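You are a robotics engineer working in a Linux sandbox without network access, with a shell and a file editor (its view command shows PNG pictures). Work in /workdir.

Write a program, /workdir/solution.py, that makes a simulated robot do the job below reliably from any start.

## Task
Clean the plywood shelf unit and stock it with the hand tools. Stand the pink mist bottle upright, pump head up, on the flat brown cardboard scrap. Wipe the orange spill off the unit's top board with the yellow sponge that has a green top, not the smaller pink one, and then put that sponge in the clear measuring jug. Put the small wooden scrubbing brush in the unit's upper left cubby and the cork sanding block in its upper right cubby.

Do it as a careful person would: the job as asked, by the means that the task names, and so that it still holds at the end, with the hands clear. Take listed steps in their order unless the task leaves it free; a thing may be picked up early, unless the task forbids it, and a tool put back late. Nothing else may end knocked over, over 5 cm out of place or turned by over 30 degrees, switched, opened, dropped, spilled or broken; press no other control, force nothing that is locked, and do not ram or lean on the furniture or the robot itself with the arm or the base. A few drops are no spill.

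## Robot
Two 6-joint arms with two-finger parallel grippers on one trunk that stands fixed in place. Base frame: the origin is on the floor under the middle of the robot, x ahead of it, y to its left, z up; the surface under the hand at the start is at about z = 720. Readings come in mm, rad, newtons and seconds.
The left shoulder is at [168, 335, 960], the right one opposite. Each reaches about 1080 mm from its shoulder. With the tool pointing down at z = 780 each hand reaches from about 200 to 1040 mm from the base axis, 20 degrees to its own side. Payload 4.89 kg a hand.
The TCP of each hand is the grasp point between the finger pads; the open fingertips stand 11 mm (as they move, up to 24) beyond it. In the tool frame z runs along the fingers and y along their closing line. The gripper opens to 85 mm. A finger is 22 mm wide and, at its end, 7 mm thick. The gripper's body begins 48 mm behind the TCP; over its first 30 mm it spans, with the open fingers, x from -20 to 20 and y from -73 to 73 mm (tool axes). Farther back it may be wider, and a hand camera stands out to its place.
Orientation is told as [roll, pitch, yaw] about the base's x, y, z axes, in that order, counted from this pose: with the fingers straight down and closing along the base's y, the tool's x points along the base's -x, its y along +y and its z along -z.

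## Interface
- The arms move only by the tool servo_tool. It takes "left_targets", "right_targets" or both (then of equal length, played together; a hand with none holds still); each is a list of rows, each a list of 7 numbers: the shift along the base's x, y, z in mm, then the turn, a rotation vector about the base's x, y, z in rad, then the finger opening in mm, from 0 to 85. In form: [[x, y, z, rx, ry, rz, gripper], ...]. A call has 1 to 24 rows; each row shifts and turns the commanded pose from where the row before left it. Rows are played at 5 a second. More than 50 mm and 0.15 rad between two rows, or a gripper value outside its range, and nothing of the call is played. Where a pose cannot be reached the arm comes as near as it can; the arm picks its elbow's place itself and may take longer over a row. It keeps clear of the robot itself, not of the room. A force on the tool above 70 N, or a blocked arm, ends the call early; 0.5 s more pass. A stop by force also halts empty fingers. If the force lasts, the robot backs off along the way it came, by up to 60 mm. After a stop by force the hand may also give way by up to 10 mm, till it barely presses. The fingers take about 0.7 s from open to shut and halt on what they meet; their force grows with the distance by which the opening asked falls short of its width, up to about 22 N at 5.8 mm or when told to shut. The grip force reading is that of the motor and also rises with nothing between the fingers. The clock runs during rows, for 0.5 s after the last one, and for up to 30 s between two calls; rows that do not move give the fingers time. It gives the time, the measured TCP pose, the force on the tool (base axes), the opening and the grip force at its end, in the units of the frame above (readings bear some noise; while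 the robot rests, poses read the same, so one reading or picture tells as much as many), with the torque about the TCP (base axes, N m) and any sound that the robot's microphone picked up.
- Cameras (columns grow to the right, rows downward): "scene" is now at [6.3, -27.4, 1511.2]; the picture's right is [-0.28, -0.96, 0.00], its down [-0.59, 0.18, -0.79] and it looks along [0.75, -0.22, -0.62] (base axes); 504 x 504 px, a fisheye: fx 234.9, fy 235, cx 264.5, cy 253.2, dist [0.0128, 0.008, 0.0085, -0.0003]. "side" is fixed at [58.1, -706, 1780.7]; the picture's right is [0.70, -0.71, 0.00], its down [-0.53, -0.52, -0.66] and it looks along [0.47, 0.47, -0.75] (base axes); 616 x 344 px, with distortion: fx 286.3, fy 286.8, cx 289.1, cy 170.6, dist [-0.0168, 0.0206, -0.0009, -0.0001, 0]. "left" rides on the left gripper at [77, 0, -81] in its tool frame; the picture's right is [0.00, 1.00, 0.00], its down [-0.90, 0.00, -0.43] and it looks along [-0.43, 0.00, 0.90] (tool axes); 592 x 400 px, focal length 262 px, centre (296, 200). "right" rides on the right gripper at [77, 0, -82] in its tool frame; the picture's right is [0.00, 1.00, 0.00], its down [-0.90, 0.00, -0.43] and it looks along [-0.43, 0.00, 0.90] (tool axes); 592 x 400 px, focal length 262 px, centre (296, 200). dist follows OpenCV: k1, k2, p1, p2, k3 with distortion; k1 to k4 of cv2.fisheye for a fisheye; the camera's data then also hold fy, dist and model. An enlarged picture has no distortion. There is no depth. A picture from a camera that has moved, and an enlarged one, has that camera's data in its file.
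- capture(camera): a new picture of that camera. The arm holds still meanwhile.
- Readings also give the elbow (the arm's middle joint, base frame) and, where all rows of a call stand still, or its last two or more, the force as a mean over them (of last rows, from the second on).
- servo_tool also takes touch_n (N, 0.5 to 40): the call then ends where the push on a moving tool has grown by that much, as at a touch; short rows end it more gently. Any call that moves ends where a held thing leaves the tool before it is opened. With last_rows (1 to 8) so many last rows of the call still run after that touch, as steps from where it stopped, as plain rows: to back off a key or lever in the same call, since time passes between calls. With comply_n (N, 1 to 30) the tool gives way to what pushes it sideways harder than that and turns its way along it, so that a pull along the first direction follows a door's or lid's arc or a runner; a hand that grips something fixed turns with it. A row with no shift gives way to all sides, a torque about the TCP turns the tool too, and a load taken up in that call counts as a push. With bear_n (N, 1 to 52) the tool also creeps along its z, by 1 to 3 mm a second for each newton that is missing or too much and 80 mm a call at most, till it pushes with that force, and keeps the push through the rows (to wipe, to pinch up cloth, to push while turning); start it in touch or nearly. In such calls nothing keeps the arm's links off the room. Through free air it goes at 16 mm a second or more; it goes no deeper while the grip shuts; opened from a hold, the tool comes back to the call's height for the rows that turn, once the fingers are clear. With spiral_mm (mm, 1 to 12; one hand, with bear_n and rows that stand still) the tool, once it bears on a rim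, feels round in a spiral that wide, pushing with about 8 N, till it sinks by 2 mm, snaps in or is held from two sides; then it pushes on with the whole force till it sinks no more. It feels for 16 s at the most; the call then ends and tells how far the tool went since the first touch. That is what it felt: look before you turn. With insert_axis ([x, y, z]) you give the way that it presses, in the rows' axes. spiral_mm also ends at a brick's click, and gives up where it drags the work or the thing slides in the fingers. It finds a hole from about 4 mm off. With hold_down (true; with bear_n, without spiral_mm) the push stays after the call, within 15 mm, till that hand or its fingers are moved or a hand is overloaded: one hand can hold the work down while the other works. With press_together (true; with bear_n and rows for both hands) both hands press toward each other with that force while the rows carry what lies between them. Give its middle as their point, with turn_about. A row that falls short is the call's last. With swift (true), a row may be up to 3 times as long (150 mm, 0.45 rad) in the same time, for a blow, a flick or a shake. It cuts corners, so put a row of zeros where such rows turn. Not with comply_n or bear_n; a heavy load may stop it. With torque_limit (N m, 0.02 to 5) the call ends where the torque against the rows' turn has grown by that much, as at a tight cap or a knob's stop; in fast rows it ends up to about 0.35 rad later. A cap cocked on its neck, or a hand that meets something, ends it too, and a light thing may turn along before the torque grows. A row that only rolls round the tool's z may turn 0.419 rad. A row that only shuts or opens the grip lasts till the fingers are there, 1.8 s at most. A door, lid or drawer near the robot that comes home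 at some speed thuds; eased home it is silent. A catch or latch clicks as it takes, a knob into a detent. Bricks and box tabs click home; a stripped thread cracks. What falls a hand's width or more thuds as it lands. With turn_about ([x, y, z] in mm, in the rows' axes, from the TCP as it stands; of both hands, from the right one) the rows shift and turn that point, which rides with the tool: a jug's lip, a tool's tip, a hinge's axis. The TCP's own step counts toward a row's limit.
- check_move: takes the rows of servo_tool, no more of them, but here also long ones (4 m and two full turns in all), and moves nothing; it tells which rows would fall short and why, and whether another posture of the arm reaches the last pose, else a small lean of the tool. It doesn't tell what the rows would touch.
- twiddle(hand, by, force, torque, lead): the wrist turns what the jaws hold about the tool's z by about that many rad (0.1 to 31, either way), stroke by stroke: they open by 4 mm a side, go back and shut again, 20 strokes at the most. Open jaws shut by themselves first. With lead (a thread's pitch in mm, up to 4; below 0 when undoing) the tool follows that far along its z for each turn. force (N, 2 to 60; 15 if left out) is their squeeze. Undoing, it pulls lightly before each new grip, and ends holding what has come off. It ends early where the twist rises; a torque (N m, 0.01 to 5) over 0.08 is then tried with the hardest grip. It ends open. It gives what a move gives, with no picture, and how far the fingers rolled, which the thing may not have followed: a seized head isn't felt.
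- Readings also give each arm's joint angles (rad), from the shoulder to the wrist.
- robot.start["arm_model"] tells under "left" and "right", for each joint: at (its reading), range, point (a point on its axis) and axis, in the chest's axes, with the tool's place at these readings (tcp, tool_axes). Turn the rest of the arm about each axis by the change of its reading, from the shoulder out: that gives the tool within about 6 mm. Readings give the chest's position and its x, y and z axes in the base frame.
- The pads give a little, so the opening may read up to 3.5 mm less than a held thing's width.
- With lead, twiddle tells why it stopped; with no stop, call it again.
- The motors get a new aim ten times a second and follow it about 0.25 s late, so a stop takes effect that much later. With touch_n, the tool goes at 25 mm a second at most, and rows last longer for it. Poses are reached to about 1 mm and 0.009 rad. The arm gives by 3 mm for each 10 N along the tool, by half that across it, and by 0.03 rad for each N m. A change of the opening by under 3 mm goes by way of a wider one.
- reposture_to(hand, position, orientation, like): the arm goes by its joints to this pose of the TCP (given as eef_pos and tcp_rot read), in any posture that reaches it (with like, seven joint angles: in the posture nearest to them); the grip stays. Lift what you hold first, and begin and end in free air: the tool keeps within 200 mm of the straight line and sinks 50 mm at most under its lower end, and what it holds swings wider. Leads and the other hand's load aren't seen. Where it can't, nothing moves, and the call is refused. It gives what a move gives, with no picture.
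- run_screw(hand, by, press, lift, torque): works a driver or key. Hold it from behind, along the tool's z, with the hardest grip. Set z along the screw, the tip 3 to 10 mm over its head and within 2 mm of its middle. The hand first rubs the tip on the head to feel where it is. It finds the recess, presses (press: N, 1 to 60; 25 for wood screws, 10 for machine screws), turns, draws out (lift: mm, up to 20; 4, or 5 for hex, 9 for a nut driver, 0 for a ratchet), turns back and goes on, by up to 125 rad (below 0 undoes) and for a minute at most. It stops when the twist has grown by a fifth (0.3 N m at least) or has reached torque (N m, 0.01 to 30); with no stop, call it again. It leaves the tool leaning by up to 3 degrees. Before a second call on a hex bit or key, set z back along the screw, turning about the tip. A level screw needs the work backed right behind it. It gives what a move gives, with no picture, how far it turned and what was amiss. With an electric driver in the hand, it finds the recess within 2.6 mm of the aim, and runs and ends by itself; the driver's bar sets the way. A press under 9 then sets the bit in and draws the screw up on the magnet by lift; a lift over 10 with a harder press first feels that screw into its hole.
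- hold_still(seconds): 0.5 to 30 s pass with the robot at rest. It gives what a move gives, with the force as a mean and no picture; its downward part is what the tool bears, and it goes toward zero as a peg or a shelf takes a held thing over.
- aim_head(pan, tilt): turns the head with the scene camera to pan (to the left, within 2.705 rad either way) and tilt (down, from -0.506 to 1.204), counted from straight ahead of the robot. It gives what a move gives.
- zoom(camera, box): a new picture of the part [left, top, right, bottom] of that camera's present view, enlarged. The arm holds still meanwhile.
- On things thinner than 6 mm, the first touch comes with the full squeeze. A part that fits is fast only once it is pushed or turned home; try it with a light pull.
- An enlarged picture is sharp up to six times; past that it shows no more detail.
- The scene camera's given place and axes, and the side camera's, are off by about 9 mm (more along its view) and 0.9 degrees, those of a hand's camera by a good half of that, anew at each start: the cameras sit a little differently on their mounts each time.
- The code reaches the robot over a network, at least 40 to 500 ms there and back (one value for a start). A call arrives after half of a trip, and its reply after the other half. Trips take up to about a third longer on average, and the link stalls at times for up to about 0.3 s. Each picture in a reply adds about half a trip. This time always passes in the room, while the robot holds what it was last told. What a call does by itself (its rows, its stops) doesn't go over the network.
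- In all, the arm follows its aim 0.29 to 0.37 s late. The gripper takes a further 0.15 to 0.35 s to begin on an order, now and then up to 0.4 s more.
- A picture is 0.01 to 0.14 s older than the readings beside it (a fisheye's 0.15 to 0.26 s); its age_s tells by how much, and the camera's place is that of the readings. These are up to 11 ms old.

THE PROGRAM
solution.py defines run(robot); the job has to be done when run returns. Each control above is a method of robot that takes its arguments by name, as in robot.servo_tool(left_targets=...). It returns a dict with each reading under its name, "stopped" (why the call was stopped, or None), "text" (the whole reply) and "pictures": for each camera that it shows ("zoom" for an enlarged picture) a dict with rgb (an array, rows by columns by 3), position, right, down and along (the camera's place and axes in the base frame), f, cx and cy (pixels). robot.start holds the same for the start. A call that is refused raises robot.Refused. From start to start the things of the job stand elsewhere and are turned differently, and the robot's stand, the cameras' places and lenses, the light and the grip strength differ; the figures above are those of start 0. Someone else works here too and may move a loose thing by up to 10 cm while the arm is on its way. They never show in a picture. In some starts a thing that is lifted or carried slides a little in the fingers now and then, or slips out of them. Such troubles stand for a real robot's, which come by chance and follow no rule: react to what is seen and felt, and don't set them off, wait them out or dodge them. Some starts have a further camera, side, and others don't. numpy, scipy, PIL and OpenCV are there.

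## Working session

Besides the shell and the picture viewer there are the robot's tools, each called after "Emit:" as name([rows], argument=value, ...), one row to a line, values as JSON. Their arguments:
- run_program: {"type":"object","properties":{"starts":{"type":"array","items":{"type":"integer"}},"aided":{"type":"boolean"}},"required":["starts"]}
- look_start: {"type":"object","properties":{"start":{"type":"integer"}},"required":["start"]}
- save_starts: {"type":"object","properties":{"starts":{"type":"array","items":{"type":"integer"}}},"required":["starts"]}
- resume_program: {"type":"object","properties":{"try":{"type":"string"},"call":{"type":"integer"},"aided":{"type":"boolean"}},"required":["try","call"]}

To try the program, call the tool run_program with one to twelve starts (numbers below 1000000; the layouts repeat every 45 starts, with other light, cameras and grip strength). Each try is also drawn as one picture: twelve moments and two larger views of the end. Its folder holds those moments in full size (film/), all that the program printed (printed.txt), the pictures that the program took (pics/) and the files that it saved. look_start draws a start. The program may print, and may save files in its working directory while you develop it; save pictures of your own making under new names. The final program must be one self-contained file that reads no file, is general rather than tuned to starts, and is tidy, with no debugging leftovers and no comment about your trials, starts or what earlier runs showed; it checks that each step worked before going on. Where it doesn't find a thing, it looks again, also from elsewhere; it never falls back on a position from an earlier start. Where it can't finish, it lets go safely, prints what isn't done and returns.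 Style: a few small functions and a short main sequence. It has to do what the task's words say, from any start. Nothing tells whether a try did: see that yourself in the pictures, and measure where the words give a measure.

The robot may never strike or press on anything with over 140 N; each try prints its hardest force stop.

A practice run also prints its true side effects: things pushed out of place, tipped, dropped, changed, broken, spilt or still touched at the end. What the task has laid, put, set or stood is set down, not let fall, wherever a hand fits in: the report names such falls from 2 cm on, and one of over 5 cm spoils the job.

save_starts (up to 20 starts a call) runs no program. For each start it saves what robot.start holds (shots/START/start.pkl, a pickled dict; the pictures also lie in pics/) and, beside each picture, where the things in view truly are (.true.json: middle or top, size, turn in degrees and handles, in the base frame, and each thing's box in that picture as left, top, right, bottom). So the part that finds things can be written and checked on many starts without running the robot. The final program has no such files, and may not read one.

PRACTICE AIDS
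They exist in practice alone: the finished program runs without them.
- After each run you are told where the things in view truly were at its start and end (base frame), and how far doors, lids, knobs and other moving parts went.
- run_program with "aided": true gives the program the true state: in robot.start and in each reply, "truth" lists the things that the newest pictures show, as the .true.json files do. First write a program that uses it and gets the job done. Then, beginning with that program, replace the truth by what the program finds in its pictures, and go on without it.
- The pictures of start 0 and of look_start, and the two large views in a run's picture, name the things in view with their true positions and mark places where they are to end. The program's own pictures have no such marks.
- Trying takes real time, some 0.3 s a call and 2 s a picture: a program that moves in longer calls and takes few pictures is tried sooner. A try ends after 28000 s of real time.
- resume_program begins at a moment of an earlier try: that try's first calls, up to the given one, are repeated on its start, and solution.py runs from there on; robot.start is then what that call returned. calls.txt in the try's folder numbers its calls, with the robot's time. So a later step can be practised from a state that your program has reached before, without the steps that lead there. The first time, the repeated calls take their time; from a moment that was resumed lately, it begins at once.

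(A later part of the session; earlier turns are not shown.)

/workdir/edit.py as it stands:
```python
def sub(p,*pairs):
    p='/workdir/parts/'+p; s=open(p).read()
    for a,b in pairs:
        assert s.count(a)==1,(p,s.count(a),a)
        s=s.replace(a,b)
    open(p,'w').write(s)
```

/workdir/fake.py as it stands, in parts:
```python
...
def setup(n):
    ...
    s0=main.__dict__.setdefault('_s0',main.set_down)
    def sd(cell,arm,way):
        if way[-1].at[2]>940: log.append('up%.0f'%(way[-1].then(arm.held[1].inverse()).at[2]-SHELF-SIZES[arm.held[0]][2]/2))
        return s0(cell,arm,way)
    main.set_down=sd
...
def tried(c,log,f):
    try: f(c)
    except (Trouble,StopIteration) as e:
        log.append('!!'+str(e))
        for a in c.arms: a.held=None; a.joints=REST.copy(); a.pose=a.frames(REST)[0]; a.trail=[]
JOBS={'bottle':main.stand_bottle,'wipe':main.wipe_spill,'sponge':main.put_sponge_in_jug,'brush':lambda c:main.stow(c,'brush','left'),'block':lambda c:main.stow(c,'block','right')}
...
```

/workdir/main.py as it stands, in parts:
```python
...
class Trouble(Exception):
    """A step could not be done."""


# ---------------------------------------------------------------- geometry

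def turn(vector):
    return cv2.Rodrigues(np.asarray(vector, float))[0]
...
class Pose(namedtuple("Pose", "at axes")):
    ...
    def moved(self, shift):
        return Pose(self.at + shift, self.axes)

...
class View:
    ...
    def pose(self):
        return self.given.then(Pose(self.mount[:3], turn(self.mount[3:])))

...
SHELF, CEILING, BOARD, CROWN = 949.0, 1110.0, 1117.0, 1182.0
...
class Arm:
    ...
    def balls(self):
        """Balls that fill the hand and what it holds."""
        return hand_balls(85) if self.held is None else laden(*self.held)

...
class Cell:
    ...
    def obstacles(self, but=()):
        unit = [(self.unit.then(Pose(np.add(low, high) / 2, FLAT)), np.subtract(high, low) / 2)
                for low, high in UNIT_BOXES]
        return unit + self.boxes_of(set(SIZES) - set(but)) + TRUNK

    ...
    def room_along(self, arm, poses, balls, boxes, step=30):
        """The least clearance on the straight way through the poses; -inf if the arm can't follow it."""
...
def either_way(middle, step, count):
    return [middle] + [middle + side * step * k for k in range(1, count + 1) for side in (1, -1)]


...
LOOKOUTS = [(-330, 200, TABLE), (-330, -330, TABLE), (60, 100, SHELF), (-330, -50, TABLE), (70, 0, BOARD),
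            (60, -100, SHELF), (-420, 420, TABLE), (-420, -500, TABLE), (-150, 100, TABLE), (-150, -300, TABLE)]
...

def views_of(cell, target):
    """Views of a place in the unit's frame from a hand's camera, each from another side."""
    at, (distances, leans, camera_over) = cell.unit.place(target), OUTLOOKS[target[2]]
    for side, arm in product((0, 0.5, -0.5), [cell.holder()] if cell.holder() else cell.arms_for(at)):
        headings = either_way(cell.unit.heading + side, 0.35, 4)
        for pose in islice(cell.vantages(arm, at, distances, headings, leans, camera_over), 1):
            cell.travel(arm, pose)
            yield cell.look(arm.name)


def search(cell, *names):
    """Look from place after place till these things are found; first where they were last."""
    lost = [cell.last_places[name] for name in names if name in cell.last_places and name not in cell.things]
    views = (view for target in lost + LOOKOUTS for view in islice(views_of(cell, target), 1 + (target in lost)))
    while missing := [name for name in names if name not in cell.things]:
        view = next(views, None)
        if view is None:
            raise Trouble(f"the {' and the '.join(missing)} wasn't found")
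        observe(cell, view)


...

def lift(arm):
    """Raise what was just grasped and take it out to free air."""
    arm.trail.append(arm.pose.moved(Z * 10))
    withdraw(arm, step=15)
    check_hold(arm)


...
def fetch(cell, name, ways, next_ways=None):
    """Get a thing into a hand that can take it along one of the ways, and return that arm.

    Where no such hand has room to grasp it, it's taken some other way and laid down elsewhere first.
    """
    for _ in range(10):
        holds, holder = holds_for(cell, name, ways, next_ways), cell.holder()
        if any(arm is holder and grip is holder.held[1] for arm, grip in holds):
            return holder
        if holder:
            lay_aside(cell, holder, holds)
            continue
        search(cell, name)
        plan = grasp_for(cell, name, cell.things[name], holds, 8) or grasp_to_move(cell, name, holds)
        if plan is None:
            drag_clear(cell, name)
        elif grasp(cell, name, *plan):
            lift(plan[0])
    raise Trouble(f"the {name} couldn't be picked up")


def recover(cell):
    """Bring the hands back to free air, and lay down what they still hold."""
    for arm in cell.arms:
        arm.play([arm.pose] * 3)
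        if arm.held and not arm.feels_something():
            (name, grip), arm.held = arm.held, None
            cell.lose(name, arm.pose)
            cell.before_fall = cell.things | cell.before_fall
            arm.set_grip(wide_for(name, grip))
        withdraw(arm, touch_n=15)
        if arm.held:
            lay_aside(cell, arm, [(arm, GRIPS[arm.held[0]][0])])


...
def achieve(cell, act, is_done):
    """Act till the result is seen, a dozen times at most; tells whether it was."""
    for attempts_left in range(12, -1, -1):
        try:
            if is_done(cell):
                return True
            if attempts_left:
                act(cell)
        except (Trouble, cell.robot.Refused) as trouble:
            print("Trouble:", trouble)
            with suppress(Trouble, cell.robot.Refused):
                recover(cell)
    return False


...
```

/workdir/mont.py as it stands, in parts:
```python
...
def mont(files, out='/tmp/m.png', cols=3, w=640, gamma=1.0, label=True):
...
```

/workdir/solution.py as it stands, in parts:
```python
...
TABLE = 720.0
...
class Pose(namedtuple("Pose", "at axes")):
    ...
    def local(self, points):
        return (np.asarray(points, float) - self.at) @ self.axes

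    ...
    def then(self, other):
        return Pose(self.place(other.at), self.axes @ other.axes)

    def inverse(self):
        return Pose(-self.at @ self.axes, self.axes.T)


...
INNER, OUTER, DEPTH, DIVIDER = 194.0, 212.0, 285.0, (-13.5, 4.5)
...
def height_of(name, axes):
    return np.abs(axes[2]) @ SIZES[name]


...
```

```bash
cd /workdir; cp good_037.py solution.py
cat > t_expo.py <<'E'
"""where are held things, and for how long? (offline plans)"""
from fake import *
import collections
E=collections.defaultdict(list)
def go(n):
    c,log=setup(n)
    for a in c.arms:
        def wrap(a=a,p0=a.play):
            def play(poses,**o):
                if a.held and a.trail!=None:
                    last=a.pose
                    for p in (poses[:13] if o.get('touch_n') in (4,7) else poses):
                        d=np.linalg.norm(p.at-last.at); last=p
                        t=p.then(a.held[1].inverse()); q=c.unit.local(t.at)
                        if q[0]<-10 or abs(q[1])>OUTER: E[a.held[0]].append((n,max(0.2,d/25) if o.get('touch_n') else 0.2,*q[:2],q[2]-height_of(a.held[0],t.axes)/2-TABLE))
                return p0(poses,**o)
            return play
        a.play=wrap()
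    t=time.time()
    for f in JOBS.values(): tried(c,log,f)
    print(n,'%.0fs'%(time.time()-t),*log,flush=True)
ns=list(map(int,sys.argv[1:])) or range(30)
for n in ns: go(n)
for k,v in E.items():
    v=np.array(v); T=lambda m:v[m,1].sum()/len(ns)
    print(k.ljust(7),'total %.1fs'%T(v[:,1]>0),' h>120 %.1f  h>200 %.1f  h>280 %.1f  h>360 %.1f'%tuple(T(v[:,4]>h) for h in (120,200,280,360)),
      '| u<-480 %.1f  u<-550 %.1f  u<-620 %.1f'%tuple(T((v[:,2]<u)&(v[:,4]>30)) for u in (-480,-550,-620)),'| max h %.0f min u %.0f'%(v[:,4].max(),v[:,2].min()))
E
time OMP_NUM_THREADS=1 python -W ignore t_expo.py
```

```text
Traceback (most recent call last):
  File "/workdir/t_expo.py", line 23, in <module>
    for n in ns: go(n)
                 ~~^^^
  File "/workdir/t_expo.py", line 20, in go
    for f in JOBS.values(): tried(c,log,f)
                            ~~~~~^^^^^^^^^
  File "/workdir/fake.py", line 35, in tried
    try: f(c)
         ~^^^
  File "/workdir/fake.py", line 39, in <lambda>
    JOBS={'bottle':main.stand_bottle,'wipe':main.wipe_spill,'sponge':main.put_sponge_in_jug,'brush':lambda c:main.stow(c,'brush','left'),'block':lambda c:main.stow(c,'block','right')}
                                                                                                             ~~~~~~~~~^^^^^^^^^^^^^^^^^^
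  File "/workdir/main.py", line 1458, in stow
    arm = fetch(cell, name, ways)
  File "/workdir/main.py", line 1324, in fetch
    lay_aside(cell, holder, holds)
    ~~~~~~~~~^^^^^^^^^^^^^^^^^^^^^
  File "/workdir/main.py", line 1256, in lay_aside
    set_down(cell, arm, carry(cell, arm, lambda *_: ways_aside(cell, *arm.held, holds)), leeway=80)
    ~~~~~~~~^^^^^^^^^^^^^^^^^^^^^^^^^^^^^^^^^^^^^^^^^^^^^^^^^^^^^^^^^^^^^^^^^^^^^^^^^^^^^^^^^^^^^^^
TypeError: setup.<locals>.sd() got an unexpected keyword argument 'leeway'

real	0m5.746s
user	0m4.392s
sys	0m0.260s
```

```bash
cd /workdir; sed -i 's/def sd(cell,arm,way):/def sd(cell,arm,way,**k):/; s/return s0(cell,arm,way)/return s0(cell,arm,way,**k)/' fake.py; time OMP_NUM_THREADS=1 python -W ignore t_expo.py
```

```text
0 7s bot:l69 bot:l60 spo:r49o bru:l0 bru:r50 up12 blo:r49 up12
1 9s bot:l69 bot:l60 spo:r0 spo:r54o bru:l50 up12 blo:r49 up12
2 7s bot:l69 bot:l60 spo:r54o bru:l50 up12 blo:r49 up12
3 12s bot:r69 bot:r60 spo:r54o bru:r50 up12 blo:r49 up12
4 5s bot:r69 bot:r60 spo:r49o bru:r50 up12 blo:r49 up12
5 4s bot:l69 bot:l60 spo:l49o bru:l50 up12 blo:l49 up12
6 9s bot:l69 bot:l60 spo:l0 spo:r49o bru:l50 up12 blo:r0 blo:l49 up12
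7 10s bot:l69 bot:l60 spo:l49o bru:l0 bru:l50 up12 blo:l0 blo:l49 up12
8 6s bot:l69 bot:l60 spo:r49o bru:l50 up12 blo:r49 up12
9 5s bot:l69 bot:l60 spo:r54o bru:l50 up12 blo:r0 blo:l49 up12
10 7s bot:l69 bot:l60 spo:r0 spo:l54o spo:r49o bru:l50 up12 blo:r49 up12
11 6s bot:l69 bot:l60 spo:l17 spo:l49o bru:l0 bru:l50 up12 blo:l49 up12
12 5s bot:l69 bot:l60 spo:r49o bru:l0 bru:r50 up12 blo:l49 up12
13 3s bot:l69 bot:l60 spo:l49o bru:l50 up12 blo:l49 up12
14 4s bot:l69 bot:l60 spo:l49o bru:l50 up12 blo:r49 up12
15 6s bot:l69 bot:l60 spo:l0 spo:l49o bru:l0 bru:l50 up12 blo:l49 up12
16 3s bot:l69 bot:l60 spo:l49o bru:l50 up12 blo:l49 up12
17 7s bot:l69 bot:l60 spo:l0 spo:r54o bru:l50 up12 blo:r49 up12
18 6s bot:l69 bot:l60 spo:r54o bru:l0 bru:r50 up12 blo:r49 up12
19 6s bot:l69 bot:l60 spo:l49o bru:l50 up12 blo:r0 blo:l49 up12
20 4s bot:l69 bot:l60 spo:l49o bru:l50 up12 blo:l49 up12
21 6s bot:l69 bot:l60 spo:l49o bru:l50 up12 blo:l49 up12
22 7s bot:l69 bot:l60 spo:l49o bru:l17 bru:l50 up12 blo:l49 up12
23 9s bot:l69 bot:l60 spo:l0 spo:l49o bru:l0 bru:l50 up12 blo:l0 blo:l49 up12
24 6s bot:l69 bot:l60 spo:r49o bru:l0 bru:r50 up12 blo:l49 up12
25 12s bot:l69 bot:l60 spo:r0 spo:l54o spo:l49o bru:l0 bru:r50 up12 blo:r0 blo:l49 up12
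26 4s bot:l69 bot:l60 spo:l49o bru:l50 up12 blo:l49 up12
27 7s bot:l69 bot:l60 spo:l0 spo:l49o bru:l0 bru:l50 up12 blo:l0 blo:l49 up12
28 5s bot:l69 bot:l60 spo:l49o bru:l0 bru:l50 up12 blo:l0 blo:l49 up12
29 7s bot:l69 bot:l60 spo:l0 spo:l49o bru:l0 bru:l50 up12 blo:l49 up12
bottle  total 18.6s  h>120 10.6  h>200 6.1  h>280 3.3  h>360 0.0 | u<-480 0.8  u<-550 0.1  u<-620 0.0 | max h 345 min u -593
sponge  total 36.2s  h>120 27.0  h>200 15.6  h>280 9.1  h>360 6.1 | u<-480 2.5  u<-550 0.3  u<-620 0.0 | max h 750 min u -612
brush   total 19.5s  h>120 13.6  h>200 8.2  h>280 1.2  h>360 0.3 | u<-480 0.4  u<-550 0.0  u<-620 0.0 | max h 541 min u -528
block   total 17.0s  h>120 12.6  h>200 8.0  h>280 1.1  h>360 0.2 | u<-480 0.4  u<-550 0.0  u<-620 0.0 | max h 402 min u -529
real	3m12.138s
user	3m11.583s
sys	0m0.134s
```

```bash
cd /workdir; cat > /tmp/e.py <<'E'
from edit import sub
sub('00_head.py',('''    """A step could not be done."""
''','''    """A step could not be done."""


class Missing(Trouble):
    """A thing was sought everywhere in vain."""
'''))
sub('60_seeing.py',('def views_of(cell, target):','def views_of(cell, target, slant=0.0):'),
 ('either_way(cell.unit.heading + side, 0.35, 4)','either_way(cell.unit.heading + slant + side, 0.35, 4)'),
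 ('''till these things are found; first where they were last."""''','''till these things are found, first where they were last; then once more aslant."""'''),
 ('''    views = (view for target in lost + LOOKOUTS for view in islice(views_of(cell, target), 1 + (target in lost)))
''','''    views = (view for slant, target in product((0, -0.7), lost + LOOKOUTS)
             for view in islice(views_of(cell, target, slant), 1 + (target in lost)))
'''),
 ('''raise Trouble(f"the {' and the '.join(missing)} wasn't found")''','''raise Missing(f"the {' and the '.join(missing)} wasn't found")'''))
sub('80_moves.py',('''def lift(arm):
    """Raise what was just grasped and take it out to free air."""
    arm.trail.append(arm.pose.moved(Z * 10))
''','''def lift(cell, arm):
    """Raise what was just grasped and take it out to free air; out of a cubby no higher than need be."""
    low = [pose.moved(Z * (arm.pose.at[2] + 18 - pose.at[2])) for pose in arm.trail]
    if SHELF < arm.pose.at[2] < CEILING and cell.room_along(arm, low, arm.balls(), cell.obstacles()) > 5:
        arm.trail = low
    arm.trail.append(arm.pose.moved(Z * 10))
'''),('lift(plan[0])','lift(cell, plan[0])'))
sub('90_job.py',('''    """Act till the result is seen, a dozen times at most; tells whether it was."""
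''','''    """Act till the result is seen, and tell whether it was. Gives up after a dozen tries or two vain searches."""
    vain_searches = 0
'''),('''                recover(cell)
    return False
''','''                recover(cell)
            vain_searches += isinstance(trouble, Missing)
            if vain_searches == 2:
                break
    return False
'''))
E
PYTHONPATH=. python /tmp/e.py; ./build.sh; diff main.py good_037.py; awk 'length>120' main.py
(OMP_NUM_THREADS=1 python -W ignore t_expo.py $(seq 0 14) > /tmp/a.txt 2>&1 &  OMP_NUM_THREADS=1 python -W ignore t_expo.py $(seq 15 29) > /tmp/b.txt 2>&1; wait); cat /tmp/a.txt /tmp/b.txt
```

```text
27,30d26
< class Missing(Trouble):
<     """A thing was sought everywhere in vain."""
< 
< 
940c936
< def views_of(cell, target, slant=0.0):
---
> def views_of(cell, target):
944c940
<         headings = either_way(cell.unit.heading + slant + side, 0.35, 4)
---
>         headings = either_way(cell.unit.heading + side, 0.35, 4)
951c947
<     """Look from place after place till these things are found, first where they were last; then once more aslant."""
---
>     """Look from place after place till these things are found; first where they were last."""
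953,954c949
<     views = (view for slant, target in product((0, -0.7), lost + LOOKOUTS)
<              for view in islice(views_of(cell, target, slant), 1 + (target in lost)))
---
>     views = (view for target in lost + LOOKOUTS for view in islice(views_of(cell, target), 1 + (target in lost)))
958c953
<             raise Missing(f"the {' and the '.join(missing)} wasn't found")
---
>             raise Trouble(f"the {' and the '.join(missing)} wasn't found")
1204,1208c1199,1200
< def lift(cell, arm):
<     """Raise what was just grasped and take it out to free air; out of a cubby no higher than need be."""
<     low = [pose.moved(Z * (arm.pose.at[2] + 18 - pose.at[2])) for pose in arm.trail]
<     if SHELF < arm.pose.at[2] < CEILING and cell.room_along(arm, low, arm.balls(), cell.obstacles()) > 5:
<         arm.trail = low
---
> def lift(arm):
>     """Raise what was just grasped and take it out to free air."""
1339c1331
<             lift(cell, plan[0])
---
>             lift(plan[0])
1480,1481c1472
<     """Act till the result is seen, and tell whether it was. Gives up after a dozen tries or two vain searches."""
<     vain_searches = 0
---
>     """Act till the result is seen, a dozen times at most; tells whether it was."""
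1492,1494d1482
<             vain_searches += isinstance(trouble, Missing)
<             if vain_searches == 2:
<                 break
0 5s bot:l69 bot:l60 spo:r49o bru:l0 bru:r50 up12 blo:r49 up12
1 8s bot:l69 bot:l60 spo:r0 spo:r54o bru:l50 up12 blo:r49 up12
2 6s bot:l69 bot:l60 spo:r54o bru:l50 up12 blo:r49 up12
3 10s bot:r69 bot:r60 spo:r54o bru:r50 up12 blo:r49 up12
4 3s bot:r69 bot:r60 spo:r49o bru:r50 up12 blo:r49 up12
5 3s bot:l69 bot:l60 spo:l49o bru:l50 up12 blo:l49 up12
6 6s bot:l69 bot:l60 spo:l0 spo:r49o bru:l50 up12 blo:r0 blo:l49 up12
7 7s bot:l69 bot:l60 spo:l49o bru:l0 bru:l50 up12 blo:l0 blo:l49 up12
8 5s bot:l69 bot:l60 spo:r49o bru:l50 up12 blo:r49 up12
9 7s bot:l69 bot:l60 spo:r54o bru:l50 up12 blo:r0 blo:l49 up12
10 7s bot:l69 bot:l60 spo:r0 spo:l54o spo:r49o bru:l50 up12 blo:r49 up12
11 5s bot:l69 bot:l60 spo:l17 spo:l49o bru:l0 bru:l50 up12 blo:l49 up12
12 5s bot:l69 bot:l60 spo:r49o bru:l0 bru:r50 up12 blo:l49 up12
13 3s bot:l69 bot:l60 spo:l49o bru:l50 up12 blo:l49 up12
14 4s bot:l69 bot:l60 spo:l49o bru:l50 up12 blo:r49 up12
bottle  total 19.0s  h>120 11.0  h>200 5.8  h>280 0.0  h>360 0.0 | u<-480 0.4  u<-550 0.0  u<-620 0.0 | max h 276 min u -528
sponge  total 36.2s  h>120 27.6  h>200 17.0  h>280 9.8  h>360 6.7 | u<-480 2.7  u<-550 0.4  u<-620 0.0 | max h 667 min u -612
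brush   total 17.2s  h>120 12.8  h>200 8.2  h>280 1.2  h>360 0.3 | u<-480 0.3  u<-550 0.0  u<-620 0.0 | max h 463 min u -522
block   total 16.0s  h>120 12.2  h>200 8.2  h>280 1.0  h>360 0.1 | u<-480 0.6  u<-550 0.0  u<-620 0.0 | max h 386 min u -513
15 5s bot:l69 bot:l60 spo:l0 spo:l49o bru:l0 bru:l50 up12 blo:l49 up12
16 4s bot:l69 bot:l60 spo:l49o bru:l50 up12 blo:l49 up12
17 7s bot:l69 bot:l60 spo:l0 spo:r54o bru:l50 up12 blo:r49 up12
18 6s bot:l69 bot:l60 spo:r54o bru:l0 bru:r50 up12 blo:r49 up12
19 4s bot:l69 bot:l60 spo:l49o bru:l50 up12 blo:r0 blo:l49 up12
20 4s bot:l69 bot:l60 spo:l49o bru:l50 up12 blo:l49 up12
21 5s bot:l69 bot:l60 spo:l49o bru:l50 up12 blo:l49 up12
22 7s bot:l69 bot:l60 spo:l49o bru:l17 bru:l50 up12 blo:l49 up12
23 6s bot:l69 bot:l60 spo:l0 spo:l49o bru:l0 bru:l50 up12 blo:l0 blo:l49 up12
24 4s bot:l69 bot:l60 spo:r49o bru:l0 bru:r50 up12 blo:l49 up12
25 9s bot:l69 bot:l60 spo:r0 spo:l54o spo:l49o bru:l0 bru:r50 up12 blo:r0 blo:l49 up12
26 4s bot:l69 bot:l60 spo:l49o bru:l50 up12 blo:l49 up12
27 6s bot:l69 bot:l60 spo:l0 spo:l49o bru:l0 bru:l50 up12 blo:l0 blo:l49 up12
28 4s bot:l69 bot:l60 spo:l49o bru:l0 bru:l50 up12 blo:l0 blo:l49 up12
29 5s bot:l69 bot:l60 spo:l0 spo:l49o bru:l0 bru:l50 up12 blo:l49 up12
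bottle  total 18.4s  h>120 10.3  h>200 4.6  h>280 0.1  h>360 0.0 | u<-480 1.2  u<-550 0.3  u<-620 0.0 | max h 309 min u -593
sponge  total 36.2s  h>120 26.4  h>200 14.3  h>280 8.1  h>360 5.3 | u<-480 2.4  u<-550 0.3  u<-620 0.0 | max h 635 min u -606
brush   total 21.9s  h>120 14.5  h>200 8.4  h>280 1.3  h>360 0.2 | u<-480 0.6  u<-550 0.0  u<-620 0.0 | max h 427 min u -528
block   total 17.9s  h>120 12.9  h>200 8.1  h>280 1.2  h>360 0.3 | u<-480 0.3  u<-550 0.0  u<-620 0.0 | max h 412 min u -529
```

```bash
cd /workdir; cp main.py solution.py
```

```text
(no output)
```

Emit:
run_program(starts=[142,150,151,152])

```text
start 142: the program ran to its end; ended at 695 s after 278 calls; force stops 0; side effects: none; picture: runs/039_start142/film.png
truly, at the start (base frame, mm): mist bottle middle [769.0, 631.0, 966.0], turned -91.0 degrees; cardboard scrap middle [285.0, 911.0, 722.0], turned 161.0 degrees; sponge middle [459.0, 256.0, 736.0]; measuring jug middle [258.0, 52.0, 792.0], turned 32.0 degrees; small scrubbing brush middle [375.0, 629.0, 737.0], turned -1.0 degrees; upper left cubby top [840.0, 587.0, 949.0], turned -90.0 degrees; sanding block middle [453.0, 439.0, 735.0], turned -31.0 degrees; upper right cubby top [840.0, 384.0, 949.0], turned -90.0 degrees
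truly, at the end (base frame, mm): mist bottle middle [287.0, 913.0, 778.0], turned 155.0 degrees; cardboard scrap middle [285.0, 911.0, 722.0], turned 161.0 degrees; sponge middle [243.0, 49.0, 771.0]; measuring jug middle [258.0, 52.0, 792.0], turned 32.0 degrees; small scrubbing brush middle [762.0, 589.0, 966.0], turned -179.0 degrees; upper left cubby top [840.0, 587.0, 949.0], turned -90.0 degrees; sanding block middle [771.0, 382.0, 964.0], turned -179.0 degrees; upper right cubby top [840.0, 384.0, 949.0], turned -90.0 degrees
truly, parts that move: mist button slides from 0 (shut) to 5 (open) mm: -0 at the start, -0 to -0 on the way, -0 at the end; plywood drawer slides from 0 (shut) to 190 (open) mm: 0 at the start, 0 to 0 on the way, 0 at the end; spray cleaner trigger turns from 0 (shut) to 20 (open) degrees: -0 at the start, -0 to -0 on the way, -0 at the end
Trouble: withdrawing the hand: stopped in row 10 (left hand): the held thing left the tool; the commanded pose is now the measured one
Trouble: withdrawing the hand: stopped in row 12 (left hand): the held thing left the tool; the commanded pose is now the measured one
The job is done.

start 150: the program ran to its end; ended at 595 s after 212 calls; force stops 0; side effects: none; picture: runs/039_start150/film.png
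truly, at the start (base frame, mm): mist bottle middle [663.0, 778.0, 966.0], turned -46.0 degrees; cardboard scrap middle [353.0, 504.0, 722.0], turned 21.0 degrees; sponge middle [525.0, 220.0, 736.0]; measuring jug middle [683.0, -10.0, 792.0], turned -119.0 degrees; small scrubbing brush middle [480.0, 397.0, 737.0], turned -13.0 degrees; upper left cubby top [744.0, 797.0, 949.0], turned -45.0 degrees; sanding block middle [602.0, 336.0, 735.0], turned 108.0 degrees; upper right cubby top [888.0, 654.0, 949.0], turned -45.0 degrees
truly, at the end (base frame, mm): mist bottle middle [354.0, 505.0, 778.0], turned -165.0 degrees; cardboard scrap middle [353.0, 504.0, 722.0], turned 21.0 degrees; sponge middle [698.0, -5.0, 772.0]; measuring jug middle [683.0, -10.0, 792.0], turned -119.0 degrees; small scrubbing brush middle [690.0, 743.0, 966.0], turned -135.0 degrees; upper left cubby top [744.0, 797.0, 949.0], turned -45.0 degrees; sanding block middle [841.0, 607.0, 964.0], turned 45.0 degrees; upper right cubby top [888.0, 654.0, 949.0], turned -45.0 degrees
truly, parts that move: mist button slides from 0 (shut) to 5 (open) mm: -0 at the start, -0 to -0 on the way, -0 at the end; plywood drawer slides from 0 (shut) to 190 (open) mm: 0 at the start, 0 to 0 on the way, 0 at the end; spray cleaner trigger turns from 0 (shut) to 20 (open) degrees: -0 at the start, -0 to -0 on the way, -0 at the end
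The job is done.

start 151: the program ran to its end; ended at 1143 s after 555 calls; force stops 0; side effects: mist bottle on the floor; mist bottle/cap on the floor; picture: runs/039_start151/film.png
truly, at the start (base frame, mm): mist bottle middle [628.0, 813.0, 966.0], turned -46.0 degrees; cardboard scrap middle [111.0, 694.0, 722.0], turned -126.0 degrees; sponge middle [689.0, 372.0, 736.0]; measuring jug middle [685.0, -24.0, 792.0], turned -85.0 degrees; small scrubbing brush middle [371.0, 421.0, 737.0], turned 84.0 degrees; upper left cubby top [709.0, 832.0, 949.0], turned -45.0 degrees; sanding block middle [502.0, 371.0, 735.0], turned -145.0 degrees; upper right cubby top [853.0, 689.0, 949.0], turned -45.0 degrees
truly, at the end (base frame, mm): mist bottle middle [366.0, 969.0, 21.0], turned -22.0 degrees; cardboard scrap middle [111.0, 694.0, 722.0], turned -126.0 degrees; sponge middle [684.0, -9.0, 771.0]; measuring jug middle [685.0, -24.0, 792.0], turned -84.0 degrees; small scrubbing brush middle [654.0, 777.0, 966.0], turned 46.0 degrees; upper left cubby top [709.0, 832.0, 949.0], turned -45.0 degrees; sanding block middle [804.0, 640.0, 964.0], turned -135.0 degrees; upper right cubby top [853.0, 689.0, 949.0], turned -45.0 degrees
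truly, parts that move: mist button slides from 0 (shut) to 5 (open) mm: -0 at the start, -0 to -0 on the way, -0 at the end; plywood drawer slides from 0 (shut) to 190 (open) mm: 0 at the start, 0 to 0 on the way, 0 at the end; spray cleaner trigger turns from 0 (shut) to 20 (open) degrees: -0 at the start, -0 to -0 on the way, -0 at the end
Trouble: the left arm didn't arrive (stopped in row 24 (left hand): the held thing left the tool; the commanded pose is now the measured one)
Trouble: the bottle wasn't found
Trouble: the bottle wasn't found
Trouble: the bottle wasn't found
Trouble: the bottle wasn't found
Not done: the mist bottle stands on the cardboard

start 152: the program ran to its end; ended at 721 s after 288 calls; force stops 0; side effects: sanding block tipped; picture: runs/039_start152/film.png
truly, at the start (base frame, mm): mist bottle middle [969.0, 131.0, 966.0], turned -91.0 degrees; cardboard scrap middle [634.0, 80.0, 722.0], turned 46.0 degrees; sponge middle [637.0, -31.0, 736.0]; measuring jug middle [439.0, -247.0, 792.0], turned -54.0 degrees; small scrubbing brush middle [495.0, 128.0, 737.0], turned -125.0 degrees; upper left cubby top [1040.0, 87.0, 949.0], turned -90.0 degrees; sanding block middle [483.0, -76.0, 735.0], turned 170.0 degrees; upper right cubby top [1040.0, -116.0, 949.0], turned -90.0 degrees
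truly, at the end (base frame, mm): mist bottle middle [635.0, 80.0, 778.0], turned 59.0 degrees; cardboard scrap middle [634.0, 80.0, 722.0], turned 46.0 degrees; sponge middle [421.0, -241.0, 771.0]; measuring jug middle [439.0, -247.0, 792.0], turned -54.0 degrees; small scrubbing brush middle [964.0, 87.0, 966.0], turned -180.0 degrees; upper left cubby top [1040.0, 87.0, 949.0], turned -90.0 degrees; sanding block middle [969.0, -109.0, 964.0], turned 0.0 degrees; upper right cubby top [1040.0, -116.0, 949.0], turned -90.0 degrees
truly, parts that move: mist button slides from 0 (shut) to 5 (open) mm: -0 at the start, -0 to -0 on the way, -0 at the end; plywood drawer slides from 0 (shut) to 190 (open) mm: 0 at the start, 0 to 0 on the way, 0 at the end
Trouble: the right arm didn't arrive (stopped in row 24 (right hand): the held thing left the tool; the commanded pose is now the measured one)
Trouble: the block has left the fingers
The job is done.
```

```bash
cd /workdir; sed -n 55,80p runs/039_start151/calls.txt | tr '\n' ';'; echo; ls runs/039_start151/pics | sed -n 14,30p | tr '\n' ' '; echo; ls runs/039_start152/pics/*.png | xargs -n1 basename | tail -40 | tr '\n' ' '; grep -l "tipped" runs/*/printed.txt; cat mont.py
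```

```text
55 105.9 s check_move;56 111.4 s servo_tool;57 113.1 s servo_tool;58 114.9 s servo_tool;59 114.9 s capture;60 119.4 s servo_tool;61 119.5 s capture;62 124.3 s servo_tool;63 126.4 s servo_tool;64 129.3 s servo_tool;65 130.0 s check_move;66 135.9 s servo_tool;67 137.2 s servo_tool;68 139.5 s servo_tool;69 140.8 s servo_tool;70 141.0 s check_move;71 143.7 s servo_tool;72 143.8 s capture;73 144.5 s check_move;74 148.2 s servo_tool;75 148.4 s check_move;76 153.9 s servo_tool;77 155.7 s servo_tool;78 155.8 s capture;79 156.8 s check_move;80 162.3 s servo_tool;
008_zoom.png 013_left.json 013_left.png 018_left.json 018_left.png 026_right.json 026_right.png 031_right.json 031_right.png 039_left.json 039_left.png 043_left.json 043_left.png 048_left.json 048_left.png 054_left.json 054_left.png 
057_left.png 060_left.png 072_left.png 078_left.png 081_left.png 090_left.png 099_left.png 106_right.png 115_left.png 117_left.png 125_left.png 137_right.png 139_right.png 146_right.png 162_right.png 167_right.png 176_right.png 182_left.png 185_left.png 191_left.png 200_left.png 209_right.png 211_right.png 223_right.png 231_left.png 233_left.png 246_right.png 249_right.png 260_right.png 265_right.png 267_right.png 273_right.png 284_left.png 286_left.png 293_left.png 304_right.png 310_left.png 315_right.png 321_left.png 329_right.png import sys, glob
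from PIL import Image, ImageDraw
def mont(files, out='/tmp/m.png', cols=3, w=640, gamma=1.0, label=True):
    ims=[Image.open(f).convert('RGB') if isinstance(f,str) else Image.fromarray(f) for f in files]
    ims=[im.resize((w,int(im.height*w/im.width)),Image.LANCZOS) for im in ims]
    if gamma!=1: ims=[im.point(lambda v:255*(v/255)**gamma) for im in ims]
    rows=[ims[i:i+cols] for i in range(0,len(ims),cols)]
    H=sum(max(i.height for i in r) for r in rows)
    W=Image.new('RGB',(w*cols,H)); y=0;k=0
    for r in rows:
        for j,im in enumerate(r):
            W.paste(im,(j*w,y))
            if label: ImageDraw.Draw(W).text((j*w+3,y+3),files[k].split('/')[-1] if isinstance(files[k],str) else str(k),fill=(255,255,0))
            k+=1
        y+=max(i.height for i in r)
    W.save(out)
if __name__=='__main__':
    import argparse
    a=argparse.ArgumentParser(); a.add_argument('f',nargs='+'); a.add_argument('-c',type=int,default=3); a.add_argument('-w',type=int,default=640); a.add_argument('-g',type=float,default=1.0); a.add_argument('-o',default='/tmp/m.png')
    a=a.parse_args(); mont(a.f,a.o,a.c,a.w,a.g)
```

View /workdir/runs/039_start152/film.png

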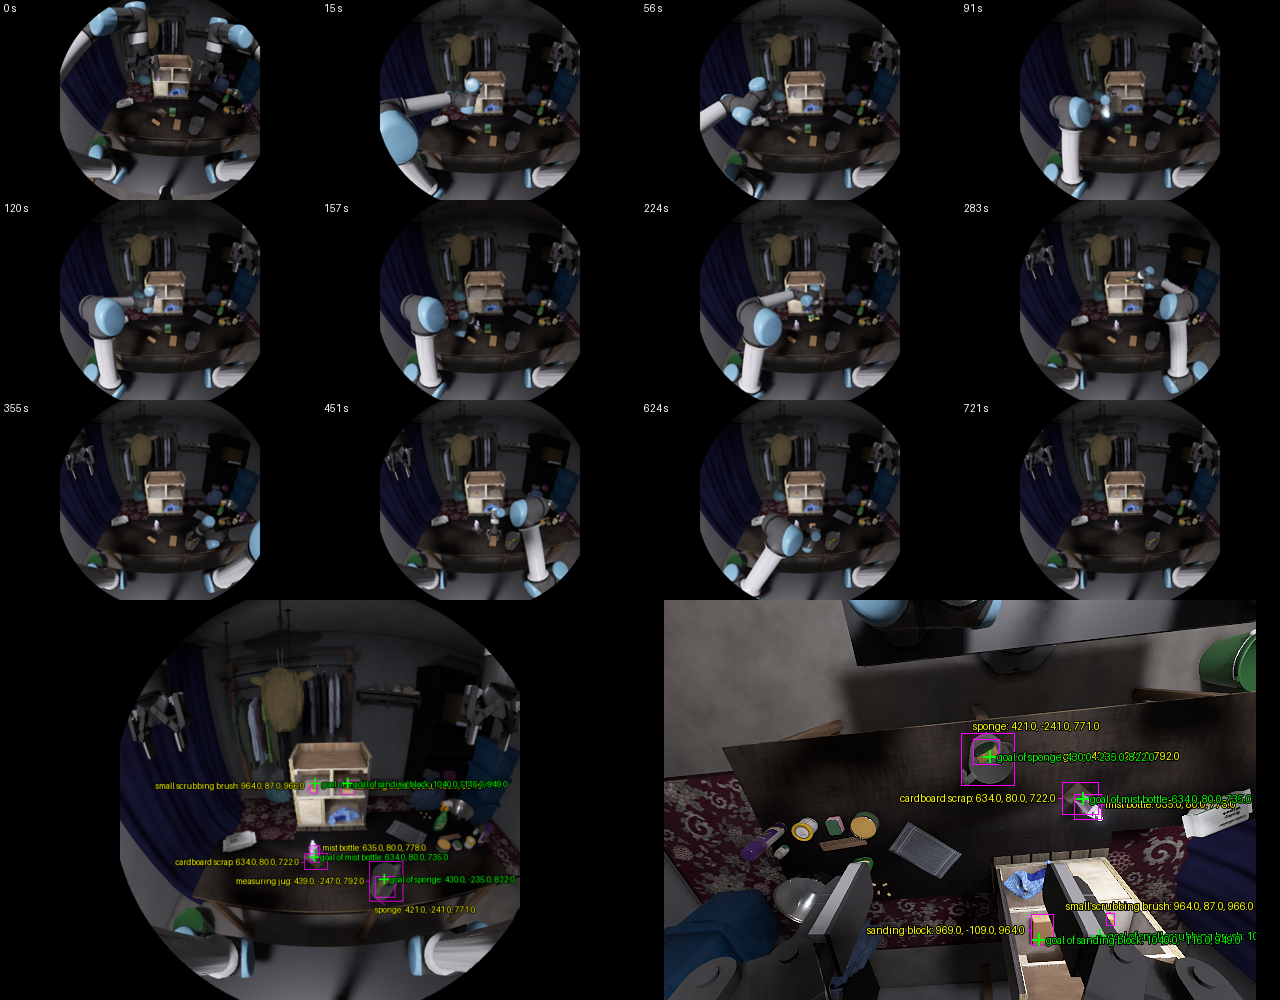

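```bash
cd /workdir; cp solution.py good_039.py; cat > /tmp/s.py <<'E'
import sys; sys.path.insert(0,'/workdir')
import numpy as np, cv2, glob
from PIL import Image
from mont import mont
fs=[f'runs/039_start152/pics/{n}.png' for n in '223_right 231_left 233_left 246_right 249_right 260_right 265_right 267_right 273_right 284_left 286_left 293_left 304_right 329_right'.split()]
mont(fs,cols=4,w=400,gamma=0.8)
E
python /tmp/s.py; cat > solution.py <<'E'
def run(robot):
    s = robot.start
    print({k: s[k] for k in ("clock", "left_eef_pos", "left_tcp_rot", "left_opening", "stopped")})
    print(s["text"][:900])
    for _ in range(2):
        r = robot.capture(camera="left")
        print({k: v.get("centre") for k, v in (r.get("truth") or {}).items() if "bottle" in k} if isinstance(r.get("truth"), dict) else [(t.get("name"), t.get("middle") or t.get("centre")) for t in (r.get("truth") or []) if "bottle" in str(t.get("name"))])
E
```

```text
(no output)
```

View /tmp/m.png

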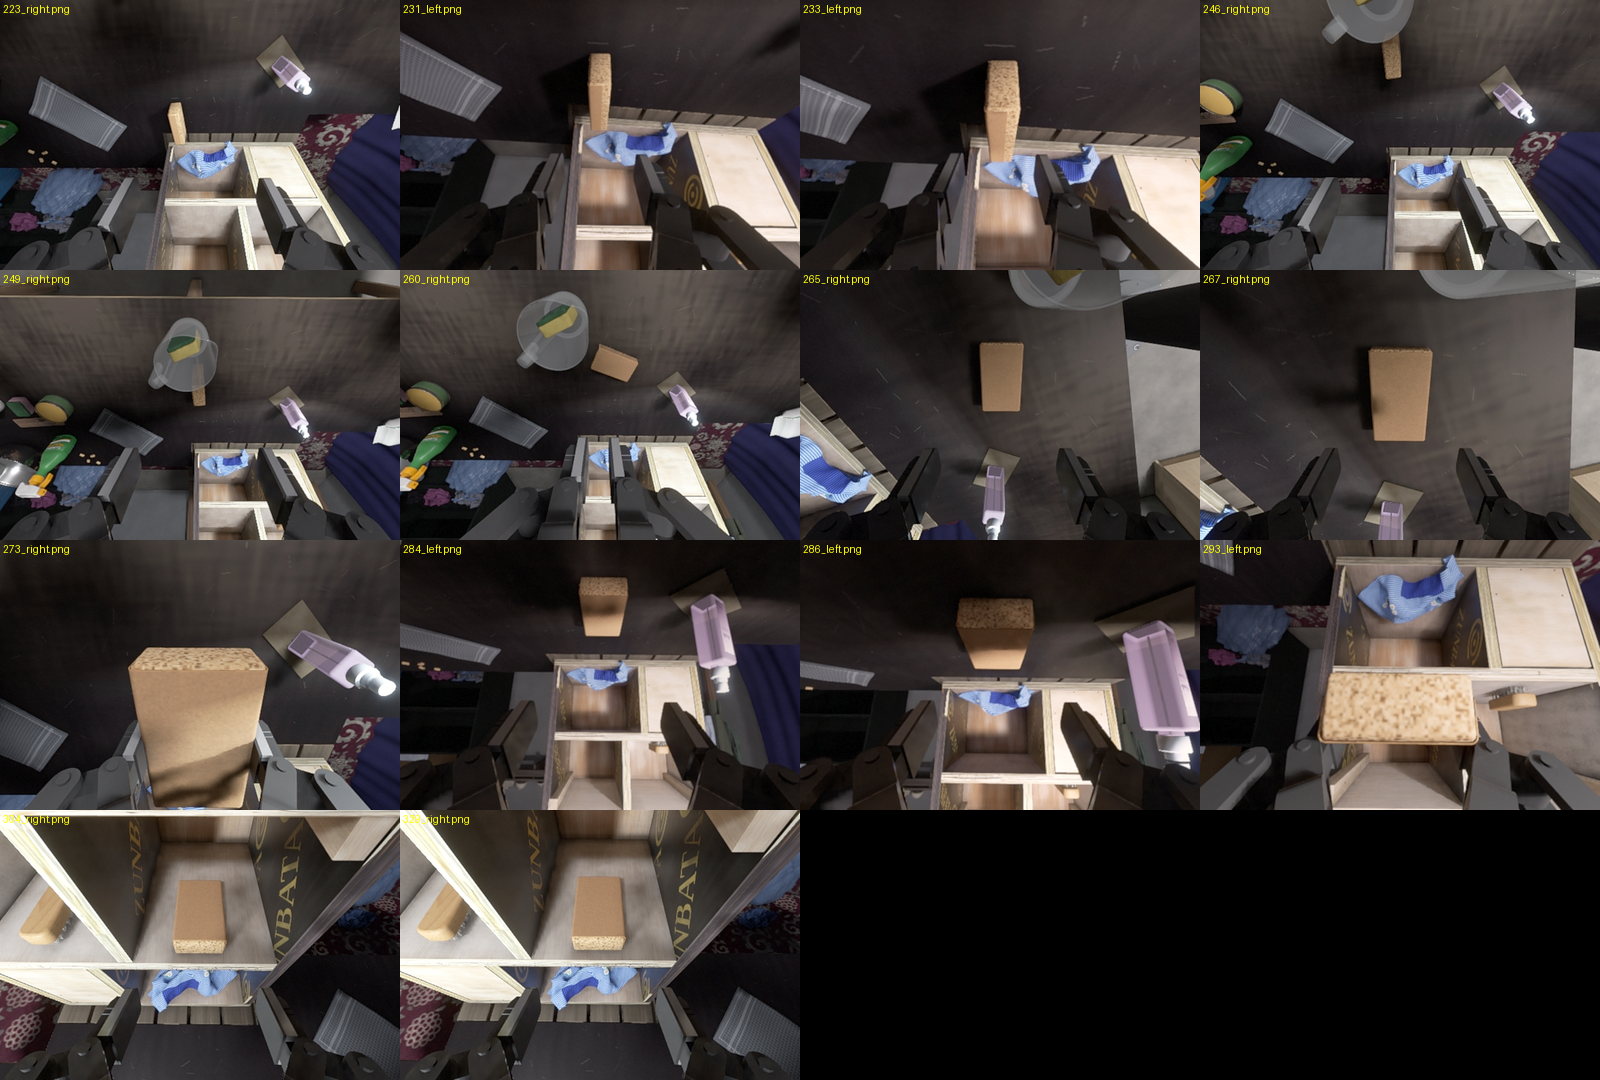

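Emit:
resume_program(try="039_start151", call=66, aided=true)

```text
start 151: the program ran to its end; ended at 136 s after 2 calls; force stops 0; side effects: mist bottle on the floor; mist bottle/cap on the floor; sponge was laid on the spill, not wiped over it; picture: runs/040_start151/film.png
truly, at the start (base frame, mm): mist bottle middle [628.0, 813.0, 966.0], turned -46.0 degrees; cardboard scrap middle [111.0, 694.0, 722.0], turned -126.0 degrees; sponge middle [689.0, 372.0, 736.0]; measuring jug middle [685.0, -24.0, 792.0], turned -85.0 degrees; small scrubbing brush middle [371.0, 421.0, 737.0], turned 84.0 degrees; upper left cubby top [709.0, 832.0, 949.0], turned -45.0 degrees; sanding block middle [502.0, 371.0, 735.0], turned -145.0 degrees; upper right cubby top [853.0, 689.0, 949.0], turned -45.0 degrees
truly, at the end (base frame, mm): mist bottle middle [366.0, 969.0, 21.0], turned -22.0 degrees; cardboard scrap middle [111.0, 694.0, 722.0], turned -126.0 degrees; sponge middle [689.0, 372.0, 736.0]; measuring jug middle [685.0, -24.0, 792.0], turned -85.0 degrees; small scrubbing brush middle [371.0, 421.0, 737.0], turned 84.0 degrees; sanding block middle [502.0, 371.0, 735.0], turned -145.0 degrees; upper right cubby top [853.0, 689.0, 949.0], turned -45.0 degrees; pack of baby wipes middle [165.0, 943.0, 746.0], turned -21.0 degrees
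truly, parts that move: mist button slides from 0 (shut) to 5 (open) mm: -0 at the start, -0 to -0 on the way, -0 at the end; plywood drawer slides from 0 (shut) to 190 (open) mm: 0 at the start, 0 to 0 on the way, 0 at the end
{'clock': 135.9, 'left_eef_pos': [265.5, 682.2, 1023.4], 'left_tcp_rot': [0.145, 0.454, -0.185], 'left_opening': 0.0, 'stopped': 'stopped in row 24 (left hand): the held thing left the tool; the commanded pose is now the measured one'}
clock: 135.9
left_eef_pos: [265.5, 682.2, 1023.4]
left_tcp_rot: [0.145, 0.454, -0.185]
left_ft_force: [-0.3, -0.6, 0.5]
left_moment: [-0.01, 0.01, 0.01]
left_opening: 0.0
left_grip_force: 30.1
left_joint angles: [-0.977, -0.312, 0.0, 2.199, 1.841, 2.042, -1.185]
left_elbow: [-8.2, 307.5, 1365.2]
right_eef_pos: [294.8, -310.4, 1460.2]
right_tcp_rot: [0.0, -0.002, -0.092]
right_ft_force: [-0.3, -0.6, -0.5]
right_moment: [0.01, 0.0, 0.01]
right_opening: 85.1
right_grip_force: 0.2
right_joint angles: [-0.108, -0.223, 0.0, 0.805, 0.583, 1.571, -0.016]
right_elbow: [-32.9, -401.6, 1373.0]
left joints allow a turn about the tool's z of: [1.745, -4.189]
chest position: [-0.1, -0.0, 960.0]
chest axes: [[1.0, 0.0, 0.0], [0.0, 1.0, 0.0], [0.0, 0.0, 1.0]]
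head pan, tilt: [0.764, 0.599]
heard: thud, thud, thud, thud
stopped in row 24 (left hand): the held thing left the tool; the commanded pose is no
[('mist bottle', [366.0, 969.0, 21.0])]
[('mist bottle', [366.0, 969.0, 21.0])]
```

```bash
cd /workdir; cp good_039.py solution.py
```

```text
(no output)
```

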